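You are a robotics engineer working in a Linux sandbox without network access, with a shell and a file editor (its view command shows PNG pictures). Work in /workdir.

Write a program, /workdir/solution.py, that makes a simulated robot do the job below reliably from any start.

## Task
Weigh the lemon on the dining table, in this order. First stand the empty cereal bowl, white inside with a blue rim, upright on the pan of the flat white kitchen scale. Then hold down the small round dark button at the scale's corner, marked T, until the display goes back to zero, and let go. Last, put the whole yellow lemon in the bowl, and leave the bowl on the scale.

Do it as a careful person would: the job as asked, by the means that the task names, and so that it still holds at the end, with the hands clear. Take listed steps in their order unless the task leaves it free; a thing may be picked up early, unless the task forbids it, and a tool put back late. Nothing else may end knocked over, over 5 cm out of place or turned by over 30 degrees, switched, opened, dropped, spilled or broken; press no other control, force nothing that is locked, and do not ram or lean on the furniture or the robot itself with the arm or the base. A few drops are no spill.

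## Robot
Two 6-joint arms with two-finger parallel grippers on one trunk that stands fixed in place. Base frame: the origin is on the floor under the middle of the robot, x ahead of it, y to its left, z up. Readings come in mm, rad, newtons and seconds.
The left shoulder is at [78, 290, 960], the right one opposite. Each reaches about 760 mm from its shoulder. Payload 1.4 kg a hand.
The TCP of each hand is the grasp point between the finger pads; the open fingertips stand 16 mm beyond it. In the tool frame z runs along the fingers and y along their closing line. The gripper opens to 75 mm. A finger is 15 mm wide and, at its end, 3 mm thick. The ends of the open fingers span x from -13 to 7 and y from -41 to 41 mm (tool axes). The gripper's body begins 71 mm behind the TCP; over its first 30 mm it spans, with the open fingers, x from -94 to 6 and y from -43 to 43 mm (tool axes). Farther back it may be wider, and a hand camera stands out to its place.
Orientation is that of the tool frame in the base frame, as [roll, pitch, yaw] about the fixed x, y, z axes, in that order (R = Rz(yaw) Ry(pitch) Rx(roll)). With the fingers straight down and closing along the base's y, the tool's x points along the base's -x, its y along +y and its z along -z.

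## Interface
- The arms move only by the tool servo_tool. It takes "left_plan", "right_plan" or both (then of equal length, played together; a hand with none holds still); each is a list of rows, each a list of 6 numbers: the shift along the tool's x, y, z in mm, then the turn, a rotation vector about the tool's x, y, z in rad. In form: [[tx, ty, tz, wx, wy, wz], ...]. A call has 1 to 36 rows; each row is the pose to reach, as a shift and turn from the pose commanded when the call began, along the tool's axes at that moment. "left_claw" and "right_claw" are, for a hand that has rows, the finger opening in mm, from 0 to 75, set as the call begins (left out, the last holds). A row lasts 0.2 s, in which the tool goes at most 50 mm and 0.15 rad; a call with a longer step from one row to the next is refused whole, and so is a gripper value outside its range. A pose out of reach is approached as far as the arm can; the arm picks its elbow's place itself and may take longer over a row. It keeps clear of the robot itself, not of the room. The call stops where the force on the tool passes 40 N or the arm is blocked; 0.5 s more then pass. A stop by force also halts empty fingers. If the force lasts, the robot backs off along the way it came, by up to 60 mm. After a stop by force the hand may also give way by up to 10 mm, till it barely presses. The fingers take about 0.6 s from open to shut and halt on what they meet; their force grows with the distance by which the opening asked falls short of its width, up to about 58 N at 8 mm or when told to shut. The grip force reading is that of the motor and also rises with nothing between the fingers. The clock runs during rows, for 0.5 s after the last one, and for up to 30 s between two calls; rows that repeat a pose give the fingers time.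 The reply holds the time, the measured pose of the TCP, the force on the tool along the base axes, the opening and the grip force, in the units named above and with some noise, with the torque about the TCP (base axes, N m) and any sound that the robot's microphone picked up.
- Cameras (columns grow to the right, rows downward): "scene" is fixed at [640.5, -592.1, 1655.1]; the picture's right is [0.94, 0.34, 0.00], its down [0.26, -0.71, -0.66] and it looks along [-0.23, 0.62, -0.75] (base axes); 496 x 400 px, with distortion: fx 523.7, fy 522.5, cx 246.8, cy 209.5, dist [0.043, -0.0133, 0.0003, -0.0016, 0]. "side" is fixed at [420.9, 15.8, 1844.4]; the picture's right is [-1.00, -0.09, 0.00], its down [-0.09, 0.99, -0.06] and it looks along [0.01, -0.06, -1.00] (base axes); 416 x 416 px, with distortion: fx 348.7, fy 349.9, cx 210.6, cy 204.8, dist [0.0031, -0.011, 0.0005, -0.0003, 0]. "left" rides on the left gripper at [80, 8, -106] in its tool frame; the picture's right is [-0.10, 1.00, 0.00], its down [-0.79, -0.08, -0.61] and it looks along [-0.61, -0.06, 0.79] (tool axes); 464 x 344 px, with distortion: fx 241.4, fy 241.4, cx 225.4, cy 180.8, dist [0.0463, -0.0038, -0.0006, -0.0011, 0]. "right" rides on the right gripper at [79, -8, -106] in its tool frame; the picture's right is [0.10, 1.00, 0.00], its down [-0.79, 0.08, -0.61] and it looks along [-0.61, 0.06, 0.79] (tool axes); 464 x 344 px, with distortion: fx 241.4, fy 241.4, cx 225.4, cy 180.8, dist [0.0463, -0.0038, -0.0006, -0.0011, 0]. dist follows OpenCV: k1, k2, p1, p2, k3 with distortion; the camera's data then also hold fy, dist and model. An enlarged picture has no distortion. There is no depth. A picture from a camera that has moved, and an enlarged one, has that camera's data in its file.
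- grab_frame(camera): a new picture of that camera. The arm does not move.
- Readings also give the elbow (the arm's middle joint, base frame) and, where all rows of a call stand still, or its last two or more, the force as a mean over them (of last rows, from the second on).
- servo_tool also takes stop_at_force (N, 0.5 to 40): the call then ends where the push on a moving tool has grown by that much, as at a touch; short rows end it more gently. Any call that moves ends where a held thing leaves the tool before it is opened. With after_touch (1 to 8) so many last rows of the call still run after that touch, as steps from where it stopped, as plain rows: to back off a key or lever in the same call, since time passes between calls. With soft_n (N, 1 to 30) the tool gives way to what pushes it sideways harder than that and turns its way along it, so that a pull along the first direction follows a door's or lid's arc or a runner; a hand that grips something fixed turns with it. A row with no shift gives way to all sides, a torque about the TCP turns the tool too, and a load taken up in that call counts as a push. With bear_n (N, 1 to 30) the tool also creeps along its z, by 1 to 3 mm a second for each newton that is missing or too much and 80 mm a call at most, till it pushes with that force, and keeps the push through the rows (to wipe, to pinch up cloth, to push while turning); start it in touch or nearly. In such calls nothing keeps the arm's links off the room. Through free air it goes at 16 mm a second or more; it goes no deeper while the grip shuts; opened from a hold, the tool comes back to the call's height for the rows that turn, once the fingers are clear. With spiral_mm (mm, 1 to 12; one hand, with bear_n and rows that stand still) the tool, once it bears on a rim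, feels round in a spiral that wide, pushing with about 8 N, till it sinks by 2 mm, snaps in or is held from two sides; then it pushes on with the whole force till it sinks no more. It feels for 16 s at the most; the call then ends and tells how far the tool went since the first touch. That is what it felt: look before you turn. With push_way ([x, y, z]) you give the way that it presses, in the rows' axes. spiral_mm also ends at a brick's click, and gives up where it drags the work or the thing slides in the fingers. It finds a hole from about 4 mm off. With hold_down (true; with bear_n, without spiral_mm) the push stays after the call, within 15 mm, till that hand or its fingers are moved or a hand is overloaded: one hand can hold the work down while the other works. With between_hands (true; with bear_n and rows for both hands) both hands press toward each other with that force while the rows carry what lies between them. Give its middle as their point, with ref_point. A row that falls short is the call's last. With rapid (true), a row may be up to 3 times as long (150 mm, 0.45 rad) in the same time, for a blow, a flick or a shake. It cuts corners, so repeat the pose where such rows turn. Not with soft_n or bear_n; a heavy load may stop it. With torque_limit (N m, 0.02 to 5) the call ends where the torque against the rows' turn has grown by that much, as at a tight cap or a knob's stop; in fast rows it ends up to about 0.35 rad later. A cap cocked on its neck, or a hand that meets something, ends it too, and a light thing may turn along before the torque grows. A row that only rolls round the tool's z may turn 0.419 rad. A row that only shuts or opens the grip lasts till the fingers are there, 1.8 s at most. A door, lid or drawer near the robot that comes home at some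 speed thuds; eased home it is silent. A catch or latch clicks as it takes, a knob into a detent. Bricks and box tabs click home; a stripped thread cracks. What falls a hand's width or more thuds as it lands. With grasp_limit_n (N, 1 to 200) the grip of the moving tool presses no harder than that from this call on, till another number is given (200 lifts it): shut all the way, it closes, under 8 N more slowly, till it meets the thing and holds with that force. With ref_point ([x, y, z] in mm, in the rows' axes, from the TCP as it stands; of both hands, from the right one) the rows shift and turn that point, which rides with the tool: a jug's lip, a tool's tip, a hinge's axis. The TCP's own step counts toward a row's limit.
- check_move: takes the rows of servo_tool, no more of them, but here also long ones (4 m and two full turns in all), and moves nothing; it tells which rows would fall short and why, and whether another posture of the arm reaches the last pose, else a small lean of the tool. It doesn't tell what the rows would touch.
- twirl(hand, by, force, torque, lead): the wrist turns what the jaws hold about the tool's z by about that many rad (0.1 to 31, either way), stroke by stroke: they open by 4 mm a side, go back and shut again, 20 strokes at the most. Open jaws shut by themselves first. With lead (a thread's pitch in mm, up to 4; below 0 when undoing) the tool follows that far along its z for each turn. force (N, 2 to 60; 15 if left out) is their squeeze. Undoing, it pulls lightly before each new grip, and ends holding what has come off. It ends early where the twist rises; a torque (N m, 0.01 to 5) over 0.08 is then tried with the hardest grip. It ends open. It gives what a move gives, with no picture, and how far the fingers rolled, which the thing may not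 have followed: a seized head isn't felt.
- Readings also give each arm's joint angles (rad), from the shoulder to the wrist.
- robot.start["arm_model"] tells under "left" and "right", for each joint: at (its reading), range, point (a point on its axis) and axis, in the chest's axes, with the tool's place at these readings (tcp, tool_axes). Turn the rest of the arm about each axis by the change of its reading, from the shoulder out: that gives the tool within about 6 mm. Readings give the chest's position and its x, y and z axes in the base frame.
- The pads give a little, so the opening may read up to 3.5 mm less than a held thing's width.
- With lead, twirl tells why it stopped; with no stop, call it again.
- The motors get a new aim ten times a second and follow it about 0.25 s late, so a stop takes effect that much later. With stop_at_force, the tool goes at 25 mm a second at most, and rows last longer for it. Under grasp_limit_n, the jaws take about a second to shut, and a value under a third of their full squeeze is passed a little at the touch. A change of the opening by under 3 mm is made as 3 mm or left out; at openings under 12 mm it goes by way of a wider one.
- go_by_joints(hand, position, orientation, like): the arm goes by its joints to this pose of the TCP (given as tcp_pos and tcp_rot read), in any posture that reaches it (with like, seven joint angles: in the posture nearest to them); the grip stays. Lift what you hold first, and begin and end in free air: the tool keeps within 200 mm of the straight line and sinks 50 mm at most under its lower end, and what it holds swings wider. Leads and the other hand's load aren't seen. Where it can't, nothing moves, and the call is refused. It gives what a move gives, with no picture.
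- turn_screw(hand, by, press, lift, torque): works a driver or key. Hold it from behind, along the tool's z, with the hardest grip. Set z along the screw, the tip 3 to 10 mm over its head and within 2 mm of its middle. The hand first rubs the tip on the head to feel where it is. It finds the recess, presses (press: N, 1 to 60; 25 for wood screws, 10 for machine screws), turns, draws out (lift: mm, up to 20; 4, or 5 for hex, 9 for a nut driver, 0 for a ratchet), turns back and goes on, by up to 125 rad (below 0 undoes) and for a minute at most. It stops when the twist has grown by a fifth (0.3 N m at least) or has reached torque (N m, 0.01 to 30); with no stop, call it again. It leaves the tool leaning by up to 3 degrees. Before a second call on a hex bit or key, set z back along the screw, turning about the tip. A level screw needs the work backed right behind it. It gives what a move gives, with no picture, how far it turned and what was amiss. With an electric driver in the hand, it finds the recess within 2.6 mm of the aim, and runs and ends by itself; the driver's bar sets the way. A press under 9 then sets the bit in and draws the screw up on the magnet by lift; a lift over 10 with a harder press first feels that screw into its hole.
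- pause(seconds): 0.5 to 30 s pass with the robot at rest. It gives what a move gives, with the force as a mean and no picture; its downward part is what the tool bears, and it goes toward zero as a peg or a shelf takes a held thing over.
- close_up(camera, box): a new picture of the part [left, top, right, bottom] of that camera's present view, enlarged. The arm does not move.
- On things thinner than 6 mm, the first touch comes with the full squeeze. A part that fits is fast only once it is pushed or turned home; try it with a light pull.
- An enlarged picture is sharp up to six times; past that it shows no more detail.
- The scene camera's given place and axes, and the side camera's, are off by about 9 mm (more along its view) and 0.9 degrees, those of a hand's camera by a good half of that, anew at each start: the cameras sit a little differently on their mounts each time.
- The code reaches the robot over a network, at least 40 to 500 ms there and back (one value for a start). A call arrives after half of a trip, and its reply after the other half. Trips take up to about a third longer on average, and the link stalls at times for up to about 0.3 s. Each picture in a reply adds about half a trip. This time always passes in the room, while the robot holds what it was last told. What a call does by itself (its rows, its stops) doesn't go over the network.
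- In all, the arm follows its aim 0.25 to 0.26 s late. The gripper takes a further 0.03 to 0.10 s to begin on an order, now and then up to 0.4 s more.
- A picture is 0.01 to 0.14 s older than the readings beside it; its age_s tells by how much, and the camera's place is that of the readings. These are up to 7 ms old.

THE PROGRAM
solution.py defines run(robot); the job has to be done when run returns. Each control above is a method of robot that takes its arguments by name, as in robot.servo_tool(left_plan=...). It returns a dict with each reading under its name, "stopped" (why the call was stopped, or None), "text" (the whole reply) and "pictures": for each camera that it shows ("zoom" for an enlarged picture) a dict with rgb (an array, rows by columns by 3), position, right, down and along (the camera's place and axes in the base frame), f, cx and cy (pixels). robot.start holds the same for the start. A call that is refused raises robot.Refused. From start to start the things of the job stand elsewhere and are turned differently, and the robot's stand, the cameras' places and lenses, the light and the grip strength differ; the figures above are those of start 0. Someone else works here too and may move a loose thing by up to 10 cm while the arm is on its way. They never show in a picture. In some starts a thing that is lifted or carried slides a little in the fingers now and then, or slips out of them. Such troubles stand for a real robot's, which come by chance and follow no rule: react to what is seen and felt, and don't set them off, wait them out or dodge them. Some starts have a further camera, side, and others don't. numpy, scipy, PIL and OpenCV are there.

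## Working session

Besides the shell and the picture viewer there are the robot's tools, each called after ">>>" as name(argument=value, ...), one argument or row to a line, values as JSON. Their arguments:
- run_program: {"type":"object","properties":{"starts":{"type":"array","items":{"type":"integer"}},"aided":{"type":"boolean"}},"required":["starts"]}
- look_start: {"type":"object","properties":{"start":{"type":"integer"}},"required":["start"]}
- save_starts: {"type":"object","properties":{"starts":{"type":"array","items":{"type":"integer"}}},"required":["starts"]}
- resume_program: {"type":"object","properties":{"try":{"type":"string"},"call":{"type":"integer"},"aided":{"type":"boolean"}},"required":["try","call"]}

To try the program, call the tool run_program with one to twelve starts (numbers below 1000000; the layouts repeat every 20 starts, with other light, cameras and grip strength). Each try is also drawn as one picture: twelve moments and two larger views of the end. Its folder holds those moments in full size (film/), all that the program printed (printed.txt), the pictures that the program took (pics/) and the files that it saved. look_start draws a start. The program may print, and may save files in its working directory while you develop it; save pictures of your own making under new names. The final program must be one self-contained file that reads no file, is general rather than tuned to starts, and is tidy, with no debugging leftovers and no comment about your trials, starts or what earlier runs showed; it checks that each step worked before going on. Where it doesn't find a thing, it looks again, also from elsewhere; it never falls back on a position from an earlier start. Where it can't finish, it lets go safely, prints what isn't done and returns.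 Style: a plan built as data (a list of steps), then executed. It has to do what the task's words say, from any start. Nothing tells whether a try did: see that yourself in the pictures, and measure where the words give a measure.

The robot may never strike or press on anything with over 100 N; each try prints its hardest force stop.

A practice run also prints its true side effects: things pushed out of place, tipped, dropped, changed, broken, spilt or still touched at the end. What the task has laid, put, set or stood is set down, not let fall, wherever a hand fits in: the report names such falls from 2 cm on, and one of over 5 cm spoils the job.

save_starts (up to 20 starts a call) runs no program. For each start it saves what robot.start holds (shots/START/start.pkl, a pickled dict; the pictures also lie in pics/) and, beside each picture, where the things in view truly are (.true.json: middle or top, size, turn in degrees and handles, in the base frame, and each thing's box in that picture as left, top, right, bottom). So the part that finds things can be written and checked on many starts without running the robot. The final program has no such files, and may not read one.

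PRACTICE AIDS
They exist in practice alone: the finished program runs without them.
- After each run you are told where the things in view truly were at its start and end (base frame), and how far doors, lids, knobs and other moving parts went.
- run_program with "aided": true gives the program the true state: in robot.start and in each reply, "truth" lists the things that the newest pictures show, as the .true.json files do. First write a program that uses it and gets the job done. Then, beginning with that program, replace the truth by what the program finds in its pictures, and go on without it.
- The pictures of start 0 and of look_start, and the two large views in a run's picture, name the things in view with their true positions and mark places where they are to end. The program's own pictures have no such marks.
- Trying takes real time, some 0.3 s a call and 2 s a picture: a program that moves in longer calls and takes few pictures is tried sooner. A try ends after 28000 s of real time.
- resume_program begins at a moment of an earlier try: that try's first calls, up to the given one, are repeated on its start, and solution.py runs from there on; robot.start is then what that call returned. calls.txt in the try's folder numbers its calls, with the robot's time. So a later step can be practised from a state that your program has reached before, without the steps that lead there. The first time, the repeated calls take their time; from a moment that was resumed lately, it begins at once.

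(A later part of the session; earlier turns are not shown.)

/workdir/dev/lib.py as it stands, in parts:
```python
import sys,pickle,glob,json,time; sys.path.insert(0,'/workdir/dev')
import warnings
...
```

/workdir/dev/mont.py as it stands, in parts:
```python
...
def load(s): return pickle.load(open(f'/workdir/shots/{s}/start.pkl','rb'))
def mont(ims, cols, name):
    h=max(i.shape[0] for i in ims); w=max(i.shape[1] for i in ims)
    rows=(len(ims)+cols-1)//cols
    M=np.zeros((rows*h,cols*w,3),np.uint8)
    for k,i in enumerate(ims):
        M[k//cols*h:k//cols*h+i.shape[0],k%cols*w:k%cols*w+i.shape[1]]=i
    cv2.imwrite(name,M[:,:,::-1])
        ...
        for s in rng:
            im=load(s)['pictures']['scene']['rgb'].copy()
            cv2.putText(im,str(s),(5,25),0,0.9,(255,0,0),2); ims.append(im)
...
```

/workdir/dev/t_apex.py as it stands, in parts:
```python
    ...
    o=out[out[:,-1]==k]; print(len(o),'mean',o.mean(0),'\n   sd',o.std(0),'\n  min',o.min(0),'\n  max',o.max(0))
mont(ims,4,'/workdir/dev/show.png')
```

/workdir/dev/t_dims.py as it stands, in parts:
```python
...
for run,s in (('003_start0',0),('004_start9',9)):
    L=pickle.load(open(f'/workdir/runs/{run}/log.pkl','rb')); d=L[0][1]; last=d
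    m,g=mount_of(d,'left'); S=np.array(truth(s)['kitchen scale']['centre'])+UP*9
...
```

```bash
cd /workdir; cut -c1-190 runs/005_start1/printed.txt | head -260
```

```text
== survey
   1 t3 l n12 d288 w16 -> [289.2 350.7 965.6] F[ 2.5 -0.8  1.8] gap 75.1 {'left_claw': 75.0}  
   2 t5 r n7 d171 w16 -> [ 290.8 -350.3  963.8] F[ 3.  -1.4  1.8] gap 75.1 {'right_claw': 75.0}  
   3 grab_frame {'camera': 'scene'}
   4 close_up {'camera': 'scene', 'box': [316, 196, 472, 352]}
 find: scale [550.6  10.8 761. ] tilt 0.8 
   5 grab_frame {'camera': 'scene'}
   6 close_up {'camera': 'scene', 'box': [216, 280, 341, 400]}
 find: bowl [ 460.7 -286.7  810.5] tilt 1.1 err [ 0.9 -1.3  1.5]
   7 grab_frame {'camera': 'scene'}
   8 close_up {'camera': 'scene', 'box': [339, 190, 394, 245]}
 find: lemon [443.2 126.4 781.1] tilt 0.0 err [ 1.5 -5.4  4.1]
== take_bowl
   9 t12 r n17 d370 w47 -> [459.8 -31.5 904.6] F[-5.3 -3.7 -1.4] gap 75.1 {'right_claw': 75.0}  
   10 t12 r n2 d6 w0 -> [461.6 -28.3 899.8] F[-3.6 -3.8 -1. ] gap 75.1   
   11 grab_frame {'camera': 'right'}
 seek: scale [550.1  17.9 765.3] tilt 0.5 err [-0.6  7.1 -2.7]
 true_up: right skew [-0.2 -0.5 -4.8] offset [-4.1  1.   2.1] mount [-2.4  1.3  5.5] True
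   12 t16 r n14 d287 w64 -> [ 370.4 -294.8  878.1] F[3.3 1.  0.6] gap 44.0 {'right_claw': 44.0}  
   13 t17 r n2 d5 w0 -> [ 370.9 -299.   881.5] F[ 0.3  0.2 -0.2] gap 44.0   
   14 t18 r n2 d3 w1 -> [ 368.9 -299.2  880.7] F[ 2.6  0.3 -0.3] gap 44.0   
   15 grab_frame {'camera': 'right'}
 seek: bowl [ 461.7 -283.5  808.4] tilt 0.6 err [ 1.8  1.9 -0.6]
   16 t20 r n6 d54 w1 -> [ 381.5 -292.9  831.1] F[-0.2 -0.8  2. ] gap 44.0   
   17 grab_frame {'camera': 'right'}
 seek: bowl [ 461.7 -281.8  808. ] tilt 0.8 err [ 1.8  3.6 -1. ]
   18 t21 r n2 d10 w1 -> [ 382.8 -292.4  819.9] F[-2.1 -1.   0.4] gap 44.0   
   19 t22 r n2 d5 w1 -> [ 387.8 -292.2  822.5] F[ 0.7 -0.2  0.3] gap 44.0   
   20 t24 r n5 d27 w0 -> [ 395.  -291.8  797.6] F[-2.7 -1.3  1.7] gap 44.0 {'stop_at_force': 30}  
   21 t25 r n2 d2 w0 -> [ 395.7 -291.7  795.5] F[-1.6 -0.5  1.8] gap 44.0   
   22 t28 r n7 d0 w0 -> [ 397.9 -291.2  795.9] F[-2.   0.1  0.1] gap 7.0 {'grasp_limit_n': 45.0, 'right_claw': 0.0}  
== stand_bowl_on_pan
   23 t31 r n5 d37 w0 -> [ 384.4 -292.3  822.4] F[-0.7 -0.6 -2.3] gap 5.9   
   24 t32 r n3 d17 w4 -> [ 390.9 -291.5  826.7] F[ 0.  -0.4 -4.6] gap 5.9   
   25 t33 r n2 d9 w2 -> [ 398.3 -290.6  833.9] F[ 2.2  0.2 -4.9] gap 5.9   
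   26 grab_frame {'camera': 'right'}
 check_hold: in tool [ -5.9 -65.9  16.2] [ 461.4 -281.5  843.6] tilt 3.0err [1.5 3.9 0.6]
   27 t38 r n20 d289 w25 -> [521.9 -33.6 849.2] F[-1.7 -1.6 -2.3] gap 4.1   
   28 grab_frame {'camera': 'right'}
Setback in 'stand the bowl on the scale': the bowl has slipped
Job.recover
   29 t40 r n7 d0 w0 -> [529.6 -29.4 854.6] F[-0.5 -0.8 -2. ] gap 44.0 {'grasp_limit_n': 200, 'right_claw': 44.0}  
   30 t41 r n3 d30 w0 -> [527.5 -31.1 887. ] F[ 4.   2.6 -0.2] gap 44.0   
== survey
   31 t47 r n27 d403 w128 -> [ 296.2 -352.4  971.2] F[1.  0.4 0.7] gap 74.7 {'right_claw': 75.0}  
   32 grab_frame {'camera': 'scene'}
   33 close_up {'camera': 'scene', 'box': [365, 211, 471, 318]}
   34 close_up {'camera': 'scene', 'box': [193, 230, 305, 343]}
   35 close_up {'camera': 'scene', 'box': [327, 207, 433, 313]}
   36 grab_frame {'camera': 'side'}
   37 close_up {'camera': 'side', 'box': [257, 131, 355, 229]}
 find: bowl [577.6 -18.5 814.8] tilt 0.1 err [ -4.8 -10.  -12.2]
== take_bowl
   38 t55 r n27 d357 w129 -> [496.3 -76.  887.4] F[-4.  -3.9  0.1] gap 44.0 {'right_claw': 44.0}  
   39 t57 r n2 d5 w1 -> [498.1 -70.6 884.3] F[-4.5 -2.8 -1. ] gap 44.0   
   40 t58 r n2 d2 w0 -> [498.9 -70.9 884.4] F[-3.5 -2.1 -0.2] gap 44.0   
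   41 grab_frame {'camera': 'right'}
 seek: bowl [582.   -4.1 827.4] tilt 1.0 err [-0.5  4.5  0.4]
   42 t59 r n2 d16 w1 -> [506.5 -61.7 897.4] F[-3.9 -3.4 -0.8] gap 44.0 {'right_claw': 44.0}  
   43 t60 r n2 d4 w1 -> [503.8 -59.4 896.1] F[-3.9 -2.9  0.2] gap 44.0   
   44 t61 r n2 d1 w1 -> [503.7 -59.2 894.4] F[-4.3 -2.6  0.3] gap 44.0   
   45 grab_frame {'camera': 'right'}
 seek: bowl [581.6  -3.4 827.4] tilt 1.0 err [-0.9  5.1  0.4]
   46 t63 r n6 d50 w1 -> [516.2 -50.9 848. ] F[-1.9 -1.9  0.8] gap 44.0   
   47 grab_frame {'camera': 'right'}
 seek: bowl [581.5  -3.4 827.8] tilt 1.1 err [-1.   5.1  0.8]
   48 t65 r n2 d7 w1 -> [520.6 -48.8 845.2] F[-1.8 -1.   1.5] gap 44.0   
   49 t66 r n2 d3 w1 -> [520.1 -49.2 842.1] F[-1.7 -1.1  1.4] gap 44.0   
   50 t68 r n5 d28 w0 -> [524.6 -46.9 813.2] F[-4.4 -2.3  0. ] gap 44.0 {'stop_at_force': 30}  
   51 t69 r n2 d5 w1 -> [529.6 -43.5 815.2] F[-6.4 -5.5  0.2] gap 44.0   
   52 t72 r n7 d0 w0 -> [530.6 -43.8 815.7] F[-0.9 -0.4  1. ] gap 7.4 {'grasp_limit_n': 45.0, 'right_claw': 0.0}  
== stand_bowl_on_pan
   53 t73 r n3 d17 w0 -> [527.4 -45.8 816.9] F[-1.2 -0.9 -2.3] gap 7.0   
   54 t74 r n3 d16 w1 -> [522.5 -48.2 819.4] F[ 1.4  0.4 -5.1] gap 7.0   
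   55 t75 r n3 d16 w3 -> [524.4 -47.3 827.4] F[ 4.2  3.  -5.1] gap 7.0   
   56 grab_frame {'camera': 'right'}
 check_hold: in tool [ -8.4 -65.7  11.1] [573.5  -6.6 839.6] tilt 0.8err [-0.   3.9  3.6]
   57 t77 r n3 d25 w5 -> [518.8 -22.9 850.2] F[-4.4 -3.6 -3.8] gap 7.0   
   58 grab_frame {'camera': 'right'}
 check_hold: in tool [ -8.6 -65.9  10.9] [570.8  13.2 864.4] tilt 2.3err [-1.9  3.6  3.4]
   59 grab_frame {'camera': 'right'}
 seek: scale [550.6  16.3 767.5] tilt 0.9 err [-0.1  5.5 -0.5]
 true_up: right skew [-0.8  0.2 -4.8] offset [-3.1 -3.7  3.4] mount [-2.4  1.3  5.5] True
   60 t79 r n5 d26 w1 -> [515.  -21.1 824.9] F[-2.4 -2.8 -1.4] gap 7.0   
   61 t80 r n5 d14 w1 -> [521.8 -16.8 816.4] F[ 2.9  2.6 -0.9] gap 7.4   
   62 t82 r n7 d0 w0 -> [526.6 -14.6 818.6] F[ 1.6  0.4 -1.3] gap 44.4 {'grasp_limit_n': 200, 'right_claw': 44.0}  
   63 t85 r n8 d85 w0 -> [505.3 -24.2 898.5] F[ 5.3  4.1 -0.6] gap 44.4   
   64 grab_frame {'camera': 'right'}
 seek: bowl [576.3  13.4 828.5] tilt 0.3 err [-0.3 -1.1  1.5]
== aim_at_button
   65 t92 r n31 d45 w152 -> [463.1 -40.6 891. ] F[-1.9 -0.3  0. ] gap 0.0 {'right_claw': 0.0}  
   66 t94 r n7 d63 w1 -> [468.4 -39.8 831.4] F[-0.5  1.1  1.6] gap 0.0   
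   67 t95 r n2 d4 w0 -> [467.3 -41.3 826.8] F[-1.1  0.1  1.8] gap 0.0   
   68 grab_frame {'camera': 'right'}
 seek: scale [547.2   3.3 767.9] tilt 1.1 err [-3.4 -7.5 -0.1]
 true_up: right skew [-1.2 -0.9 -4.3] offset [-0.3  3.6  2.4] mount [-2.4  1.3  5.5] True
   69 t97 r n5 d29 w1 -> [462.5 -47.1 800.8] F[0.8 2.3 1.2] gap 0.0   
   70 t98 r n2 d3 w1 -> [461.2 -48.3 793.5] F[-9.9 -4.6  1.5] gap 0.0   
   71 t99 r n2 d5 w1 -> [463.2 -48.1 796. ] F[-4.4 -2.1 -0.9] gap 0.0   
   72 grab_frame {'camera': 'right'}
 seek: scale [550.5  11.8 768.7] tilt 0.8 err [-0.1  1.   0.7]
 true_up: right skew [-1.9 -1.2 -4.7] offset [-0.8  3.6  2. ] mount [-2.4  1.3  5.5] True
   73 t100 r n3 d7 w1 -> [467.4 -46.1 795.6] F[-1.1 -0.7  1.1] gap 0.0   
   74 t101 r n3 d8 w1 -> [465.  -47.7 788. ] F[-4.  -1.1  0.9] gap 0.0   
== hold_button
   75 t105 r n15 d0 w0 -> [464.2 -46.4 784.4] F[-2.5 -2.2  9.9] gap 0.0 {'bear_n': 8.0, 'hold_down': True}  
   76 grab_frame {'camera': 'right'}
 seek: scale [549.6  12.4 766.9] tilt 0.2 err [-1.1  1.6 -1.1]
 display: weight
   77 t109 r n15 d0 w0 -> [464.2 -46.  783.5] F[-2.2 -2.9 16.1] gap 0.0 {'bear_n': 15.0, 'hold_down': True}  
   78 grab_frame {'camera': 'right'}
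 seek: scale [549.1  13.1 766. ] tilt 0.4 err [-1.5  2.3 -2. ]
 display: weight
   79 t113 r n15 d0 w0 -> [464.3 -46.1 782.4] F[-7.  -7.3 22.7] gap 0.0 {'bear_n': 22.0, 'hold_down': True}  
   80 grab_frame {'camera': 'right'}
 seek: scale [549.3  13.5 764.9] tilt 0.4 err [-1.4  2.7 -3.1]
 display: weight
   81 t116 r n15 d0 w0 -> [464.1 -46.  781.3] F[-7.9 -9.5 29.4] gap 0.0 {'bear_n': 30.0, 'hold_down': True}  
   82 grab_frame {'camera': 'right'}
 seek: scale [549.   13.8 763.8] tilt 0.4 err [-1.7  3.  -4.2]
 display: weight
   83 t118 r n5 d32 w3 -> [463.9 -45.5 782.8] F[ 1.7 -2.9 19.5] gap 0.0   
Setback in 'hold T till the display shows zero': the right arm stopped: it fell short
Job.recover
   84 t120 r n7 d101 w0 -> [447.5 -48.8 818.1] F[ 0.1  0.3 -1.9] gap 0.0   
Setback in letting go: the right arm stopped: it fell short
== aim_at_button
   85 t122 r n5 d65 w0 -> [442.7 -47.7 881.6] F[ 0.8  0.7 -2.4] gap 0.0   
   86 t123 r n2 d22 w3 -> [467.4 -44.  899.7] F[-5.5 -2.7 -0.4] gap 0.0 {'right_claw': 0.0}  
   87 t125 r n7 d70 w3 -> [463.9 -48.1 830.8] F[1.2 0.1 1.6] gap 0.0   
   88 t126 r n2 d1 w0 -> [463.9 -47.6 830. ] F[-1.1  0.8  1.8] gap 0.0   
   89 grab_frame {'camera': 'right'}
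 seek: scale [550.9  10.  767.7] tilt 0.7 err [ 0.3 -0.8 -0.3]
 true_up: right skew [-1.3 -0.9 -4.4] offset [-0.4  3.2  2.2] mount [-2.4  1.3  5.5] True
   90 t128 r n5 d32 w1 -> [464.1 -48.  797.3] F[-0.1  0.8  1.6] gap 0.0   
   91 grab_frame {'camera': 'right'}
 seek: scale [549.6  12.3 768. ] tilt 0.7 err [-1.   1.5  0. ]
 true_up: right skew [-1.9 -1.3 -4.8] offset [-0.   2.6  2.1] mount [-2.4  1.3  5.5] True
   92 t130 r n4 d9 w0 -> [463.7 -47.3 789. ] F[-1.  -0.1  2.1] gap 0.0   
== hold_button
   93 t133 r n15 d0 w0 -> [463.5 -46.8 784.7] F[ 1.7  0.6 11.1] gap 0.0 {'bear_n': 8.0, 'hold_down': True}  
   94 grab_frame {'camera': 'right'}
 seek: scale [549.9  12.3 767.3] tilt 0.1 err [-0.7  1.5 -0.7]
 display: zero
   95 t135 r n4 d29 w0 -> [463.6 -47.1 785.9] F[-1.4 -0.3  1.2] gap 0.0   
Setback in 'hold T till the display shows zero': the right arm stopped: it fell short
Job.recover
   96 t137 r n6 d97 w0 -> [451.6 -53.2 874. ] F[ 0.3 -0.3 -2.7] gap 0.0   
== aim_at_button
   97 t138 r n2 d16 w2 -> [468.2 -45.  900. ] F[-4.2 -2.3 -0.2] gap 0.0 {'right_claw': 0.0}  
   98 t140 r n7 d71 w2 -> [461.9 -47.  828.4] F[-1.  -0.7  2. ] gap 0.0   
   99 t141 r n2 d2 w0 -> [462.8 -46.8 826. ] F[ 0.6 -0.3  0.9] gap 0.0   
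   100 t142 r n2 d4 w0 -> [461.3 -47.2 827. ] F[-5.1 -3.8 -1.1] gap 0.0   
   101 t143 r n2 d3 w1 -> [465.9 -45.4 829.7] F[2.7 1.9 0.1] gap 0.0   
   102 grab_frame {'camera': 'right'}
 seek: scale [551.8   9.3 768.4] tilt 0.8 err [ 1.2 -1.5  0.4]
 true_up: right skew [-1.3 -0.8 -4.4] offset [-0.4  2.8  1.8] mount [-2.4  1.3  5.5] True
   103 t145 r n5 d31 w1 -> [465.  -45.7 804.3] F[1.2 0.1 0.9] gap 0.0   
   104 t146 r n2 d6 w1 -> [463.5 -47.  797.8] F[ 0.6 -0.2  1.1] gap 0.0   
   105 grab_frame {'camera': 'right'}
 seek: scale [549.3  12.6 767.6] tilt 0.9 err [-1.4  1.8 -0.4]
 true_up: right skew [-1.9 -1.4 -4.9] offset [0.2 2.1 2. ] mount [-2.4  1.3  5.5] True
   106 t147 r n4 d9 w1 -> [463.1 -47.7 788. ] F[-1.1  0.6  1.5] gap 0.0   
   107 t148 r n2 d2 w1 -> [463.  -46.6 788.2] F[-5.5 -3.   1.2] gap 0.0   
== hold_button
   108 t152 r n15 d0 w0 -> [462.5 -45.7 784.5] F[-0.8 -1.6  8.5] gap 0.0 {'bear_n': 8.0, 'hold_down': True}  
   109 grab_frame {'camera': 'right'}
 seek: scale [550.1  11.7 767. ] tilt 0.2 err [-0.5  0.9 -1. ]
 display: zero
   110 t154 r n4 d29 w0 -> [462.8 -46.4 786. ] F[ 0.9 -0.3  0.5] gap 0.0   
Setback in 'hold T till the display shows zero': the right arm stopped: it fell short
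Job.recover
   111 t155 r n6 d97 w0 -> [451.7 -52.1 873.5] F[-0.7 -1.1 -2.2] gap 0.0   
== aim_at_button
   112 t156 r n2 d16 w2 -> [466.  -45.  893.4] F[-5.6 -2.8 -1.2] gap 0.0 {'right_claw': 0.0}  
   113 t158 r n7 d64 w2 -> [465.4 -44.9 835. ] F[-2.3 -1.3  1.9] gap 0.0   
   114 t160 r n2 d6 w1 -> [463.2 -45.4 829.5] F[4.4 2.5 1.2] gap 0.0   
   115 grab_frame {'camera': 'right'}
 seek: scale [551.1  10.  768.1] tilt 0.8 err [ 0.5 -0.8  0.1]
 true_up: right skew [-1.2 -0.9 -4.6] offset [0.5 1.6 1.9] mount [-2.4  1.3  5.5] True
   116 t161 r n5 d31 w1 -> [462.2 -46.7 799. ] F[ 0.2 -0.6  1.5] gap 0.0   
   117 grab_frame {'camera': 'right'}
 seek: scale [550.3  11.2 768.1] tilt 0.8 err [-0.3  0.5  0.1]
 true_up: right skew [-1.9 -1.2 -4.9] offset [0.3 2.  2. ] mount [-2.4  1.3  5.5] True
   118 t163 r n4 d10 w0 -> [463.5 -45.9 790.4] F[0.2 0.4 1.3] gap 0.0   
   119 t164 r n2 d2 w0 -> [462.6 -46.3 787.2] F[-4.7 -1.9  1.7] gap 0.0   
   120 t165 r n2 d2 w0 -> [463.  -47.1 787.3] F[-0.3 -0.7  1.5] gap 0.0   
== hold_button
   121 t169 r n15 d0 w0 -> [462.2 -45.9 784.4] F[ 0.5 -0.7 10.8] gap 0.0 {'bear_n': 8.0, 'hold_down': True}  
   122 grab_frame {'camera': 'right'}
 seek: scale [550.3  11.7 766.8] tilt 0.2 err [-0.3  0.9 -1.2]
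 display: zero
   123 t170 r n4 d28 w0 -> [462.8 -46.6 786.5] F[-2.6 -1.5  0.3] gap 0.0   
Setback in 'hold T till the display shows zero': the right arm stopped: it fell short
Job.recover
   124 t172 r n6 d97 w0 -> [452.9 -52.5 871. ] F[ 0.   0.3 -2.3] gap 0.0   
== aim_at_button
   125 t173 r n2 d17 w2 -> [466.7 -45.8 894. ] F[-3.8 -1.3 -0.6] gap 0.0 {'right_claw': 0.0}  
   126 t175 r n7 d64 w1 -> [462.5 -45.1 835.5] F[2.6 0.3 1.8] gap 0.0   
   127 t176 r n2 d6 w1 -> [461.8 -46.5 828. ] F[-1.  -0.6  1.1] gap 0.0   
   128 grab_frame {'camera': 'right'}
 seek: scale [551.9   9.  767.6] tilt 0.7 err [ 1.3 -1.8 -0.4]
 true_up: right skew [-1.3 -0.9 -4.5] offset [-0.2  2.5  2.3] mount [-2.4  1.3  5.5] True
   129 t178 r n5 d30 w1 -> [465.3 -45.  800.4] F[-0.6  0.   2.3] gap 0.0   
   130 t179 r n2 d3 w1 -> [461.3 -47.6 792.1] F[-2.  -2.1  1.3] gap 0.0   
   131 t180 r n2 d7 w1 -> [462.1 -47.7 794.7] F[-0.9 -0.1  0.3] gap 0.0   
   132 grab_frame {'camera': 'right'}
 seek: scale [550.1  11.9 768.7] tilt 0.7 err [-0.5  1.2  0.7]
 true_up: right skew [-1.9 -1.3 -4.8] offset [-0.2  2.1  1.5] mount [-2.4  1.3  5.5] True
   133 t182 r n3 d6 w1 -> [466.5 -45.2 794.8] F[-0.4  0.5  1. ] gap 0.0   
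   134 t183 r n3 d6 w1 -> [464.8 -45.9 791.8] F[-5.6 -1.7  1.3] gap 0.0   
   135 t184 r n2 d3 w0 -> [464.8 -45.5 790. ] F[0. 1. 2.] gap 0.0   
== hold_button
   136 t187 r n15 d0 w0 -> [464.2 -44.4 784.6] F[-1.5 -0.4  9. ] gap 0.0 {'bear_n': 8.0, 'hold_down': True}  
   137 grab_frame {'camera': 'right'}
 seek: scale [550.1  11.4 766.7] tilt 0.2 err [-0.5  0.6 -1.3]
 display: zero
   138 t189 r n5 d30 w1 -> [464.4 -45.1 786.3] F[0.6 0.3 0.4] gap 0.0   
Setback in 'hold T till the display shows zero': the right arm stopped: it fell short
Job.recover
   139 t191 r n6 d98 w0 -> [453.3 -50.6 875.5] F[ 2.   1.6 -2. ] gap 0.0   
== aim_at_button
   140 t192 r n2 d14 w1 -> [466.  -46.6 894.6] F[-1.3 -0.1  0.2] gap 0.0 {'right_claw': 0.0}  
   141 t194 r n7 d64 w1 -> [463.1 -46.3 834.5] F[-0.3 -0.4  2.2] gap 0.0   
   142 t195 r n2 d4 w0 -> [464.6 -45.7 830.3] F[-1.6 -1.4  1. ] gap 0.0   
   143 grab_frame {'camera': 'right'}
 seek: scale [550.7  10.  767.3] tilt 0.8 err [ 0.1 -0.8 -0.7]
 true_up: right skew [-1.2 -0.9 -4.6] offset [0.4 1.8 2.3] mount [-2.4  1.3  5.5] True
   144 t197 r n5 d32 w1 -> [464.1 -46.8 799.7] F[-0.9 -1.   0.5] gap 0.0   
   145 grab_frame {'camera': 'right'}
 seek: scale [550.1  11.8 768.4] tilt 0.8 err [-0.6  1.   0.4]
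 true_up: right skew [-1.9 -1.3 -4.9] offset [0.4 1.6 1.9] mount [-2.4  1.3  5.5] True
   146 t198 r n4 d11 w0 -> [463.7 -45.9 788.8] F[-0.4  0.4  1. ] gap 0.0   
== hold_button
   147 t202 r n15 d0 w0 -> [464.  -45.5 784.6] F[-1.2 -2.6  9.1] gap 0.0 {'bear_n': 8.0, 'hold_down': True}  
   148 grab_frame {'camera': 'right'}
 seek: scale [550.2  11.4 766.8] tilt 0.1 err [-0.4  0.6 -1.2]
 display: zero
   149 t204 r n4 d29 w0 -> [463.9 -45.7 786. ] F[ 1.4 -0.8  0.5] gap 0.0   
Setback in 'hold T till the display shows zero': the right arm stopped: it fell short
Job.recover
   150 t206 r n6 d97 w0 -> [452.3 -49.9 873.5] F[ 0.8 -0.8 -1.4] gap 0.0   
== aim_at_button
   151 t207 r n2 d15 w2 -> [463.  -45.2 890.1] F[-3.6 -1.6 -1.8] gap 0.0 {'right_claw': 0.0}  
   152 t209 r n7 d60 w1 -> [467.2 -43.6 840.3] F[-0.6 -1.3  1.6] gap 0.0   
   153 t210 r n2 d12 w1 -> [462.7 -45.5 828.7] F[-0.6  0.7  2.1] gap 0.0   
   154 t211 r n2 d1 w0 -> [462.7 -45.6 828.7] F[-1.  -0.5  0.8] gap 0.0   
   155 grab_frame {'camera': 'right'}
 seek: scale [552.2   7.9 767.6] tilt 0.7 err [ 1.6 -2.8 -0.4]
 true_up: right skew [-1.3 -1.  -4.4] offset [-0.4  3.1  2.2] mount [-2.4  1.3  5.5] True
   156 t212 r n5 d30 w1 -> [462.2 -46.7 799.4] F[-0.5  0.3  1.9] gap 0.0   
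   157 grab_frame {'camera': 'right'}
 seek: scale [550.9  10.8 768.4] tilt 0.6 err [0.2 0.  0.4]
 true_up: right skew [-1.9 -1.2 -4.6] offset [-0.9  3.7  2. ] mount [-2.4  1.3  5.5] True
   158 t214 r n4 d11 w1 -> [464.5 -47.1 789.7] F[-0.7  1.4  2.6] gap 0.0   
== hold_button
   159 t218 r n15 d0 w0 -> [464.3 -46.3 784.5] F[1.4 1.1 9.8] gap 0.0 {'bear_n': 8.0, 'hold_down': True}  
   160 grab_frame {'camera': 'right'}
 seek: scale [549.7  11.9 767.1] tilt 0.3 err [-0.9  1.2 -0.9]
 display: zero
```

View /workdir/runs/005_start1/film.png

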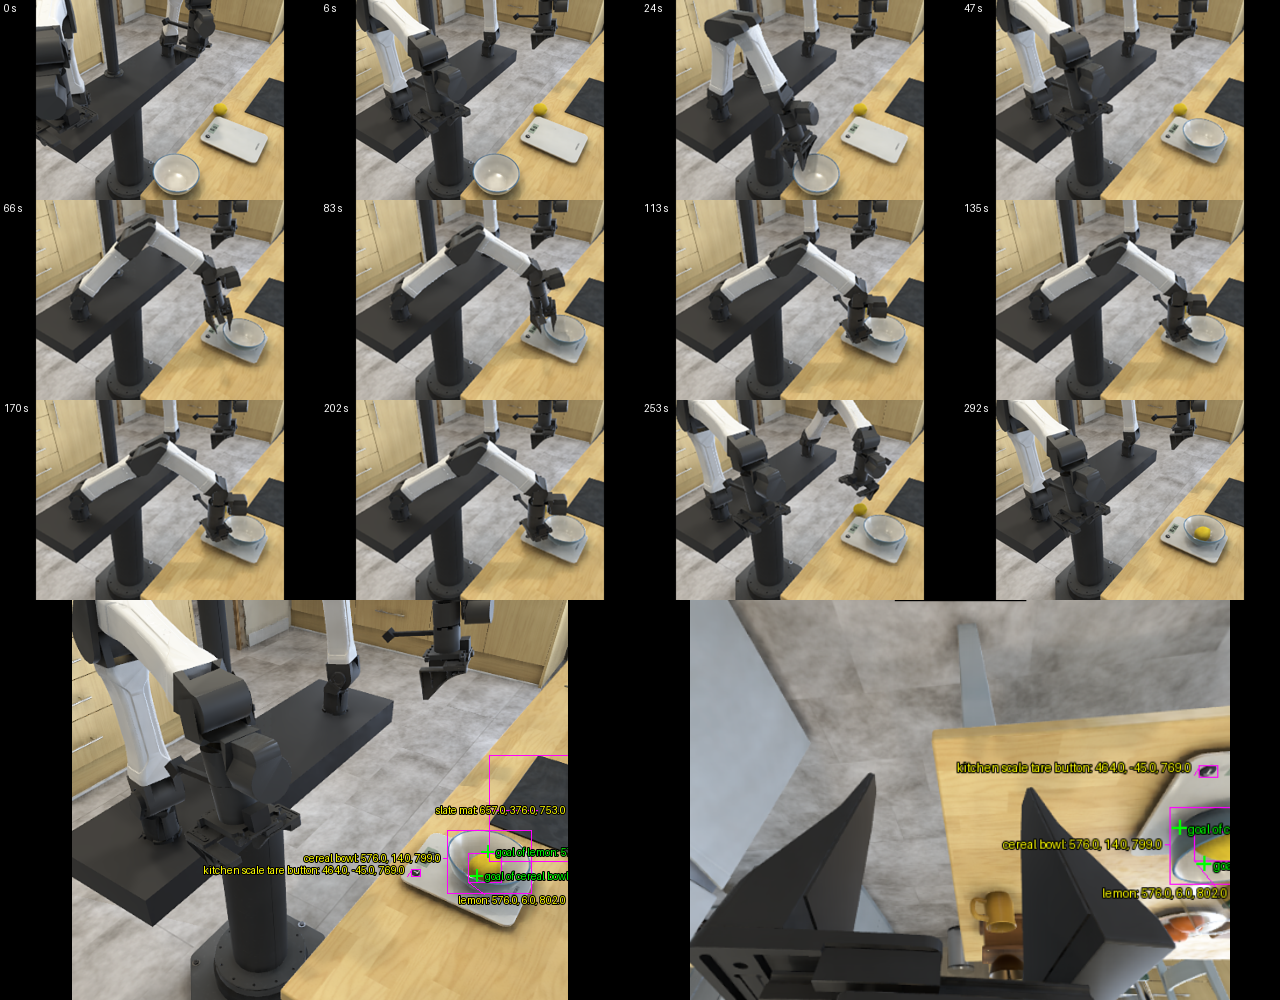

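```bash
cd /workdir/dev; cat > sh.py <<'EOF'
import sys,pickle,glob; sys.path.insert(0,'/workdir/dev')
from mont import *
run=glob.glob(f'/workdir/runs/{sys.argv[1]}*')[0]; want=[int(x) for x in sys.argv[2].split(',')] if len(sys.argv)>2 and sys.argv[2]!='all' else None
cols=int(sys.argv[3]) if len(sys.argv)>3 else 4
L=pickle.load(open(f'{run}/log.pkl','rb'))
ims=[]
for n,(name,kw,r) in enumerate(L):
    if (want and n not in want) or (not want and n==0): continue
    for c,p in r.get('pictures',{}).items():
        im=p['rgb'].copy(); cv2.putText(im,str(n),(5,25),0,0.9,(255,0,0),2); ims.append(im)
mont(ims,cols,'/workdir/dev/show.png')
EOF
python sh.py 005 11,15,17,26,28,33,37,56,58,64,68,72,76,78,82,89,94,194,197,206 4; python - <<'EOF'
import pickle
L=pickle.load(open('/workdir/runs/005_start1/log.pkl','rb'))
for n in (22,23,27,75,81,83,93,95): print(n,L[n][2]['text'],'\n')
EOF
sed -n 260,300p ../runs/005_start1/printed.txt
```

```text
22 time: 28.4
left_tcp_pos: [288.5, 350.8, 965.3]
left_tcp_rot: [3.136, 0.169, -2.923]
left_ft_force: [2.3, -0.2, 1.0]
left_mean force: [2.01, -0.05, 0.87]
left_torque: [-0.01, 0.03, 0.07]
left_finger_gap: 75.1
left_grip_force: 0.0
left_joint angles: [-0.215, -0.133, 0.0, 1.991, 1.114, 1.578, 0.003]
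left_elbow: [45.1, 296.9, 1222.0]
right_tcp_pos: [397.9, -291.2, 795.9]
right_tcp_rot: [-2.801, 0.003, -1.452]
right_ft_force: [-2.0, 0.1, 0.1]
right_mean force: [-1.4, -0.02, 0.33]
right_torque: [-0.02, 0.05, -0.02]
right_finger_gap: 7.0
right_grip_force: 50.8
right_joint angles: [0.162, 0.278, 0.0, 2.395, 0.129, 1.581, -1.529]
right_elbow: [151.1, -284.9, 1213.9]
right joints allow a turn about the tool's z of: [3.84, -0.349]
chest position: [0.1, 0.0, 960.1]
chest axes: [[1.0, 0.0, 0.0], [0.0, 1.0, 0.0], [0.0, 0.0, 1.0]] 

23 time: 30.6
left_tcp_pos: [288.5, 350.8, 965.2]
left_tcp_rot: [3.136, 0.169, -2.923]
left_ft_force: [1.6, -0.2, 1.3]
left_torque: [0.05, 0.07, 0.02]
left_finger_gap: 75.1
left_grip_force: 0.1
left_joint angles: [-0.215, -0.133, 0.0, 1.991, 1.114, 1.578, 0.003]
left_elbow: [45.1, 296.9, 1222.0]
right_tcp_pos: [384.4, -292.3, 822.4]
right_tcp_rot: [-2.864, 0.009, -1.448]
right_ft_force: [-0.7, -0.6, -2.3]
right_torque: [-0.05, 0.14, 0.01]
right_finger_gap: 5.9
right_grip_force: 46.1
right_joint angles: [0.162, 0.18, 0.0, 2.347, 0.335, 1.573, -1.531]
right_elbow: [126.1, -288.9, 1219.9]
right joints allow a turn about the tool's z of: [3.84, -0.349]
chest position: [0.1, 0.0, 960.1]
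chest axes: [[1.0, 0.0, 0.0], [0.0, 1.0, 0.0], [0.0, 0.0, 1.0]] 

27 time: 37.6
left_tcp_pos: [288.4, 351.2, 965.1]
left_tcp_rot: [3.136, 0.169, -2.923]
left_ft_force: [1.3, -0.7, 0.3]
left_torque: [0.02, 0.06, 0.07]
left_finger_gap: 75.1
left_grip_force: 0.0
left_joint angles: [-0.216, -0.133, 0.0, 1.993, 1.112, 1.576, 0.002]
left_elbow: [45.1, 296.9, 1222.0]
right_tcp_pos: [521.9, -33.6, 849.2]
right_tcp_rot: [-2.819, 0.009, -1.026]
right_ft_force: [-1.7, -1.6, -2.3]
right_torque: [-0.07, 0.18, -0.03]
right_finger_gap: 4.1
right_grip_force: 34.3
right_joint angles: [0.611, 0.824, 0.0, 1.236, 0.761, 1.585, -1.506]
right_elbow: [235.0, -178.0, 1140.1]
right joints allow a turn about the tool's z of: [3.665, -0.524]
chest position: [0.2, 0.0, 960.1]
chest axes: [[1.0, 0.0, -0.0001], [0.0, 1.0, 0.0], [0.0001, 0.0, 1.0]] 

75 time: 105.1
left_tcp_pos: [288.0, 351.2, 964.8]
left_tcp_rot: [3.136, 0.169, -2.923]
left_ft_force: [1.2, -0.4, -0.4]
left_mean force: [0.97, -0.11, 0.29]
left_torque: [0.05, 0.07, 0.03]
left_finger_gap: 75.1
left_grip_force: 0.1
left_joint angles: [-0.218, -0.134, 0.0, 1.997, 1.112, 1.576, 0.002]
left_elbow: [45.1, 296.9, 1222.0]
right_tcp_pos: [464.2, -46.4, 784.4]
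right_tcp_rot: [3.037, -0.014, 2.569]
right_ft_force: [-2.5, -2.2, 9.9]
right_mean force: [-2.81, -1.65, 7.65]
right_still pressing with: 8
right_torque: [-0.1, 0.01, -0.02]
right_finger_gap: 0.0
right_grip_force: 44.3
right_joint angles: [0.457, 0.983, 0.0, 1.168, 0.909, 1.504, 1.033]
right_elbow: [275.1, -194.0, 1107.2]
right joints allow a turn about the tool's z of: [0.873, -3.142]
chest position: [-0.0, 0.0, 960.1]
chest axes: [[1.0, 0.0, 0.0002], [0.0, 1.0, 0.0], [-0.0002, 0.0, 1.0]]
heard: click 

81 time: 116.5
left_tcp_pos: [288.0, 351.2, 964.8]
left_tcp_rot: [3.136, 0.169, -2.923]
left_ft_force: [1.6, 0.0, 1.0]
left_mean force: [0.75, 0.01, 0.27]
left_torque: [0.01, -0.02, 0.03]
left_finger_gap: 75.1
left_grip_force: 0.0
left_joint angles: [-0.218, -0.136, 0.0, 1.997, 1.112, 1.576, 0.0]
left_elbow: [45.1, 296.9, 1222.0]
right_tcp_pos: [464.1, -46.0, 781.3]
right_tcp_rot: [3.016, -0.056, 2.573]
right_ft_force: [-7.9, -9.5, 29.4]
right_mean force: [-8.81, -8.26, 28.21]
right_still pressing with: 30
right_torque: [-0.23, -0.29, -0.1]
right_finger_gap: 0.0
right_grip_force: 44.5
right_joint angles: [0.443, 0.998, 0.0, 1.159, 0.908, 1.457, 1.021]
right_elbow: [278.0, -196.1, 1103.0]
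right joints allow a turn about the tool's z of: [0.873, -3.142]
chest position: [-0.4, -0.1, 960.1]
chest axes: [[1.0, 0.0, 0.0006], [0.0, 1.0, 0.0001], [-0.0006, -0.0001, 1.0]] 

83 time: 118.4
left_tcp_pos: [288.0, 351.2, 964.8]
left_tcp_rot: [3.136, 0.169, -2.923]
left_ft_force: [0.8, 0.0, 1.4]
left_torque: [0.04, 0.05, 0.04]
left_finger_gap: 75.1
left_grip_force: 0.1
left_joint angles: [-0.218, -0.136, 0.0, 1.997, 1.112, 1.576, 0.0]
left_elbow: [45.1, 296.9, 1222.0]
right_tcp_pos: [463.9, -45.5, 782.8]
right_tcp_rot: [3.039, -0.007, 2.571]
right_ft_force: [1.7, -2.9, 19.5]
right_torque: [-0.03, 0.13, 0.05]
right_finger_gap: 0.0
right_grip_force: 44.7
right_joint angles: [0.463, 0.984, 0.0, 1.169, 0.906, 1.511, 1.037]
right_elbow: [274.9, -193.1, 1106.0]
right joints allow a turn about the tool's z of: [0.873, -3.142]
chest position: [-0.2, -0.1, 960.1]
chest axes: [[1.0, 0.0, 0.0004], [0.0, 1.0, 0.0001], [-0.0004, -0.0001, 1.0]] 

93 time: 133.2
left_tcp_pos: [287.9, 351.2, 964.8]
left_tcp_rot: [3.138, 0.169, -2.923]
left_ft_force: [0.0, 0.4, -0.2]
left_mean force: [0.58, -0.06, 0.08]
left_torque: [0.02, -0.01, 0.06]
left_finger_gap: 75.1
left_grip_force: 0.0
left_joint angles: [-0.218, -0.136, 0.0, 1.997, 1.112, 1.574, 0.0]
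left_elbow: [45.1, 296.9, 1222.0]
right_tcp_pos: [463.5, -46.8, 784.7]
right_tcp_rot: [3.04, -0.005, 2.564]
right_ft_force: [1.7, 0.6, 11.1]
right_mean force: [0.14, -0.73, 7.68]
right_still pressing with: 8
right_torque: [-0.14, 0.04, -0.02]
right_finger_gap: 0.0
right_grip_force: 44.5
right_joint angles: [0.461, 0.976, 0.0, 1.178, 0.904, 1.515, 1.04]
right_elbow: [274.0, -193.9, 1108.0]
right joints allow a turn about the tool's z of: [0.873, -3.142]
chest position: [-0.0, 0.0, 960.1]
chest axes: [[1.0, 0.0, 0.0002], [0.0, 1.0, 0.0], [-0.0002, 0.0, 1.0]]
heard: click 

95 time: 134.8
left_tcp_pos: [288.0, 351.2, 964.8]
left_tcp_rot: [3.138, 0.169, -2.923]
left_ft_force: [0.0, 0.1, 0.6]
left_torque: [-0.01, 0.01, 0.04]
left_finger_gap: 75.1
left_grip_force: 0.1
left_joint angles: [-0.218, -0.136, 0.0, 1.997, 1.112, 1.574, 0.0]
left_elbow: [45.1, 296.9, 1222.0]
right_tcp_pos: [463.6, -47.1, 785.9]
right_tcp_rot: [3.04, -0.005, 2.564]
right_ft_force: [-1.4, -0.3, 1.2]
right_torque: [0.08, -0.05, 0.04]
right_finger_gap: 0.0
right_grip_force: 44.3
right_joint angles: [0.461, 0.974, 0.0, 1.176, 0.908, 1.515, 1.04]
right_elbow: [272.9, -194.2, 1109.1]
right joints allow a turn about the tool's z of: [0.873, -3.142]
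chest position: [0.1, 0.0, 960.1]
chest axes: [[1.0, 0.0, 0.0], [0.0, 1.0, 0.0], [0.0, 0.0, 1.0]] 

 display: zero
   161 t220 r n5 d30 w1 -> [463.9 -45.6 786.8] F[ 4.   2.5 -0.2] gap 0.0   
Setback in 'hold T till the display shows zero': the right arm stopped: it fell short
Job.recover
   162 t222 r n6 d97 w0 -> [452.8 -53.1 875. ] F[-1.  -0.8 -1.2] gap 0.0   
== aim_at_button
   163 t223 r n2 d15 w2 -> [467.5 -46.6 897.9] F[-5.  -2.  -1.2] gap 0.0 {'right_claw': 0.0}  
   164 t225 r n7 d68 w2 -> [466.  -48.5 830.1] F[-6.6 -2.8  1.9] gap 0.0   
   165 t226 r n2 d2 w0 -> [464.9 -48.4 828.7] F[-3.8 -0.8  0.6] gap 0.0   
   166 grab_frame {'camera': 'right'}
 seek: scale [550.5  10.4 767.7] tilt 0.7 err [-0.1 -0.3 -0.3]
 true_up: right skew [-1.3 -0.9 -4.4] offset [-0.2  2.9  2.1] mount [-2.4  1.3  5.5] True
   167 t228 r n5 d30 w1 -> [462.4 -47.5 800.5] F[0.4 0.6 2. ] gap 0.0   
   168 grab_frame {'camera': 'right'}
 seek: scale [549.2  13.  767.8] tilt 0.8 err [-1.5  2.3 -0.2]
 true_up: right skew [-1.9 -1.3 -4.9] offset [0.4 1.9 2.3] mount [-2.4  1.3  5.5] True
   169 t230 r n5 d12 w0 -> [463.6 -46.4 788. ] F[-0.1 -0.2  1.1] gap 0.0   
== hold_button
   170 t233 r n15 d0 w0 -> [463.4 -46.1 784.5] F[ 0.4 -1.8 10.7] gap 0.0 {'bear_n': 8.0, 'hold_down': True}  
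   171 grab_frame {'camera': 'right'}
 seek: scale [550.2  11.9 767.7] tilt 0.2 err [-0.4  1.1 -0.3]
 display: zero
   172 t235 r n4 d29 w0 -> [462.9 -46.9 788.2] F[-0.9 -1.3  0.3] gap 0.0   
   173 t236 r n4 d25 w0 -> [458.7 -48.4 799. ] F[ 0.8 -1.1 -2.9] gap 0.0   
   174 t238 r n3 d15 w2 -> [465.5 -44.8 817.1] F[ 2.9  1.  -1.7] gap 0.0   
   175 grab_frame {'camera': 'right'}
 seek: scale [551.5  10.3 768.9] tilt 0.9 err [ 0.9 -0.5  0.9]
 display: zero
   176 t239 r n5 d66 w0 -> [457.3 -48.4 879.4] F[ 2.8  2.  -2.1] gap 0.0   
== take_lemon
   177 t243 r n16 d357 w27 -> [ 290.7 -351.2  966.4] F[3.4 0.1 1.6] gap 74.7 {'right_claw': 75.0}  
   178 t247 l n17 d367 w45 -> [472.4  38.6 904.5] F[-5.9  3.8 -1.5] gap 75.1 {'left_claw': 75.0}  
   179 t248 l n2 d5 w1 -> [473.5  39.3 902.8] F[-2.8  1.3  0.1] gap 75.1   
   180 grab_frame {'camera': 'left'}
 seek: scale [556.8   5.5 770.5] tilt 2.3 err [ 6.2 -5.2  2.5]
 true_up: left skew [-1.2  1.9 -1.1] offset [-0.9  9.6 -0.6] mount [ 1.   1.8 -0.8] True
   181 t253 l n18 d87 w82 -> [444.  119.7 876. ] F[ 1. -1. -1.] gap 75.1 {'left_claw': 75.0}  
   182 t254 l n2 d7 w1 -> [446.2 119.9 871.3] F[ 4.1 -2.8  0. ] gap 75.1   
   183 t255 l n2 d2 w0 -> [445.6 121.1 869.1] F[ 3.3 -3.  -0.2] gap 75.1   
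   184 grab_frame {'camera': 'left'}
 seek: lemon [441.1 134.7 778.3] tilt 0.0 err [-0.7  2.9  1.3]
```

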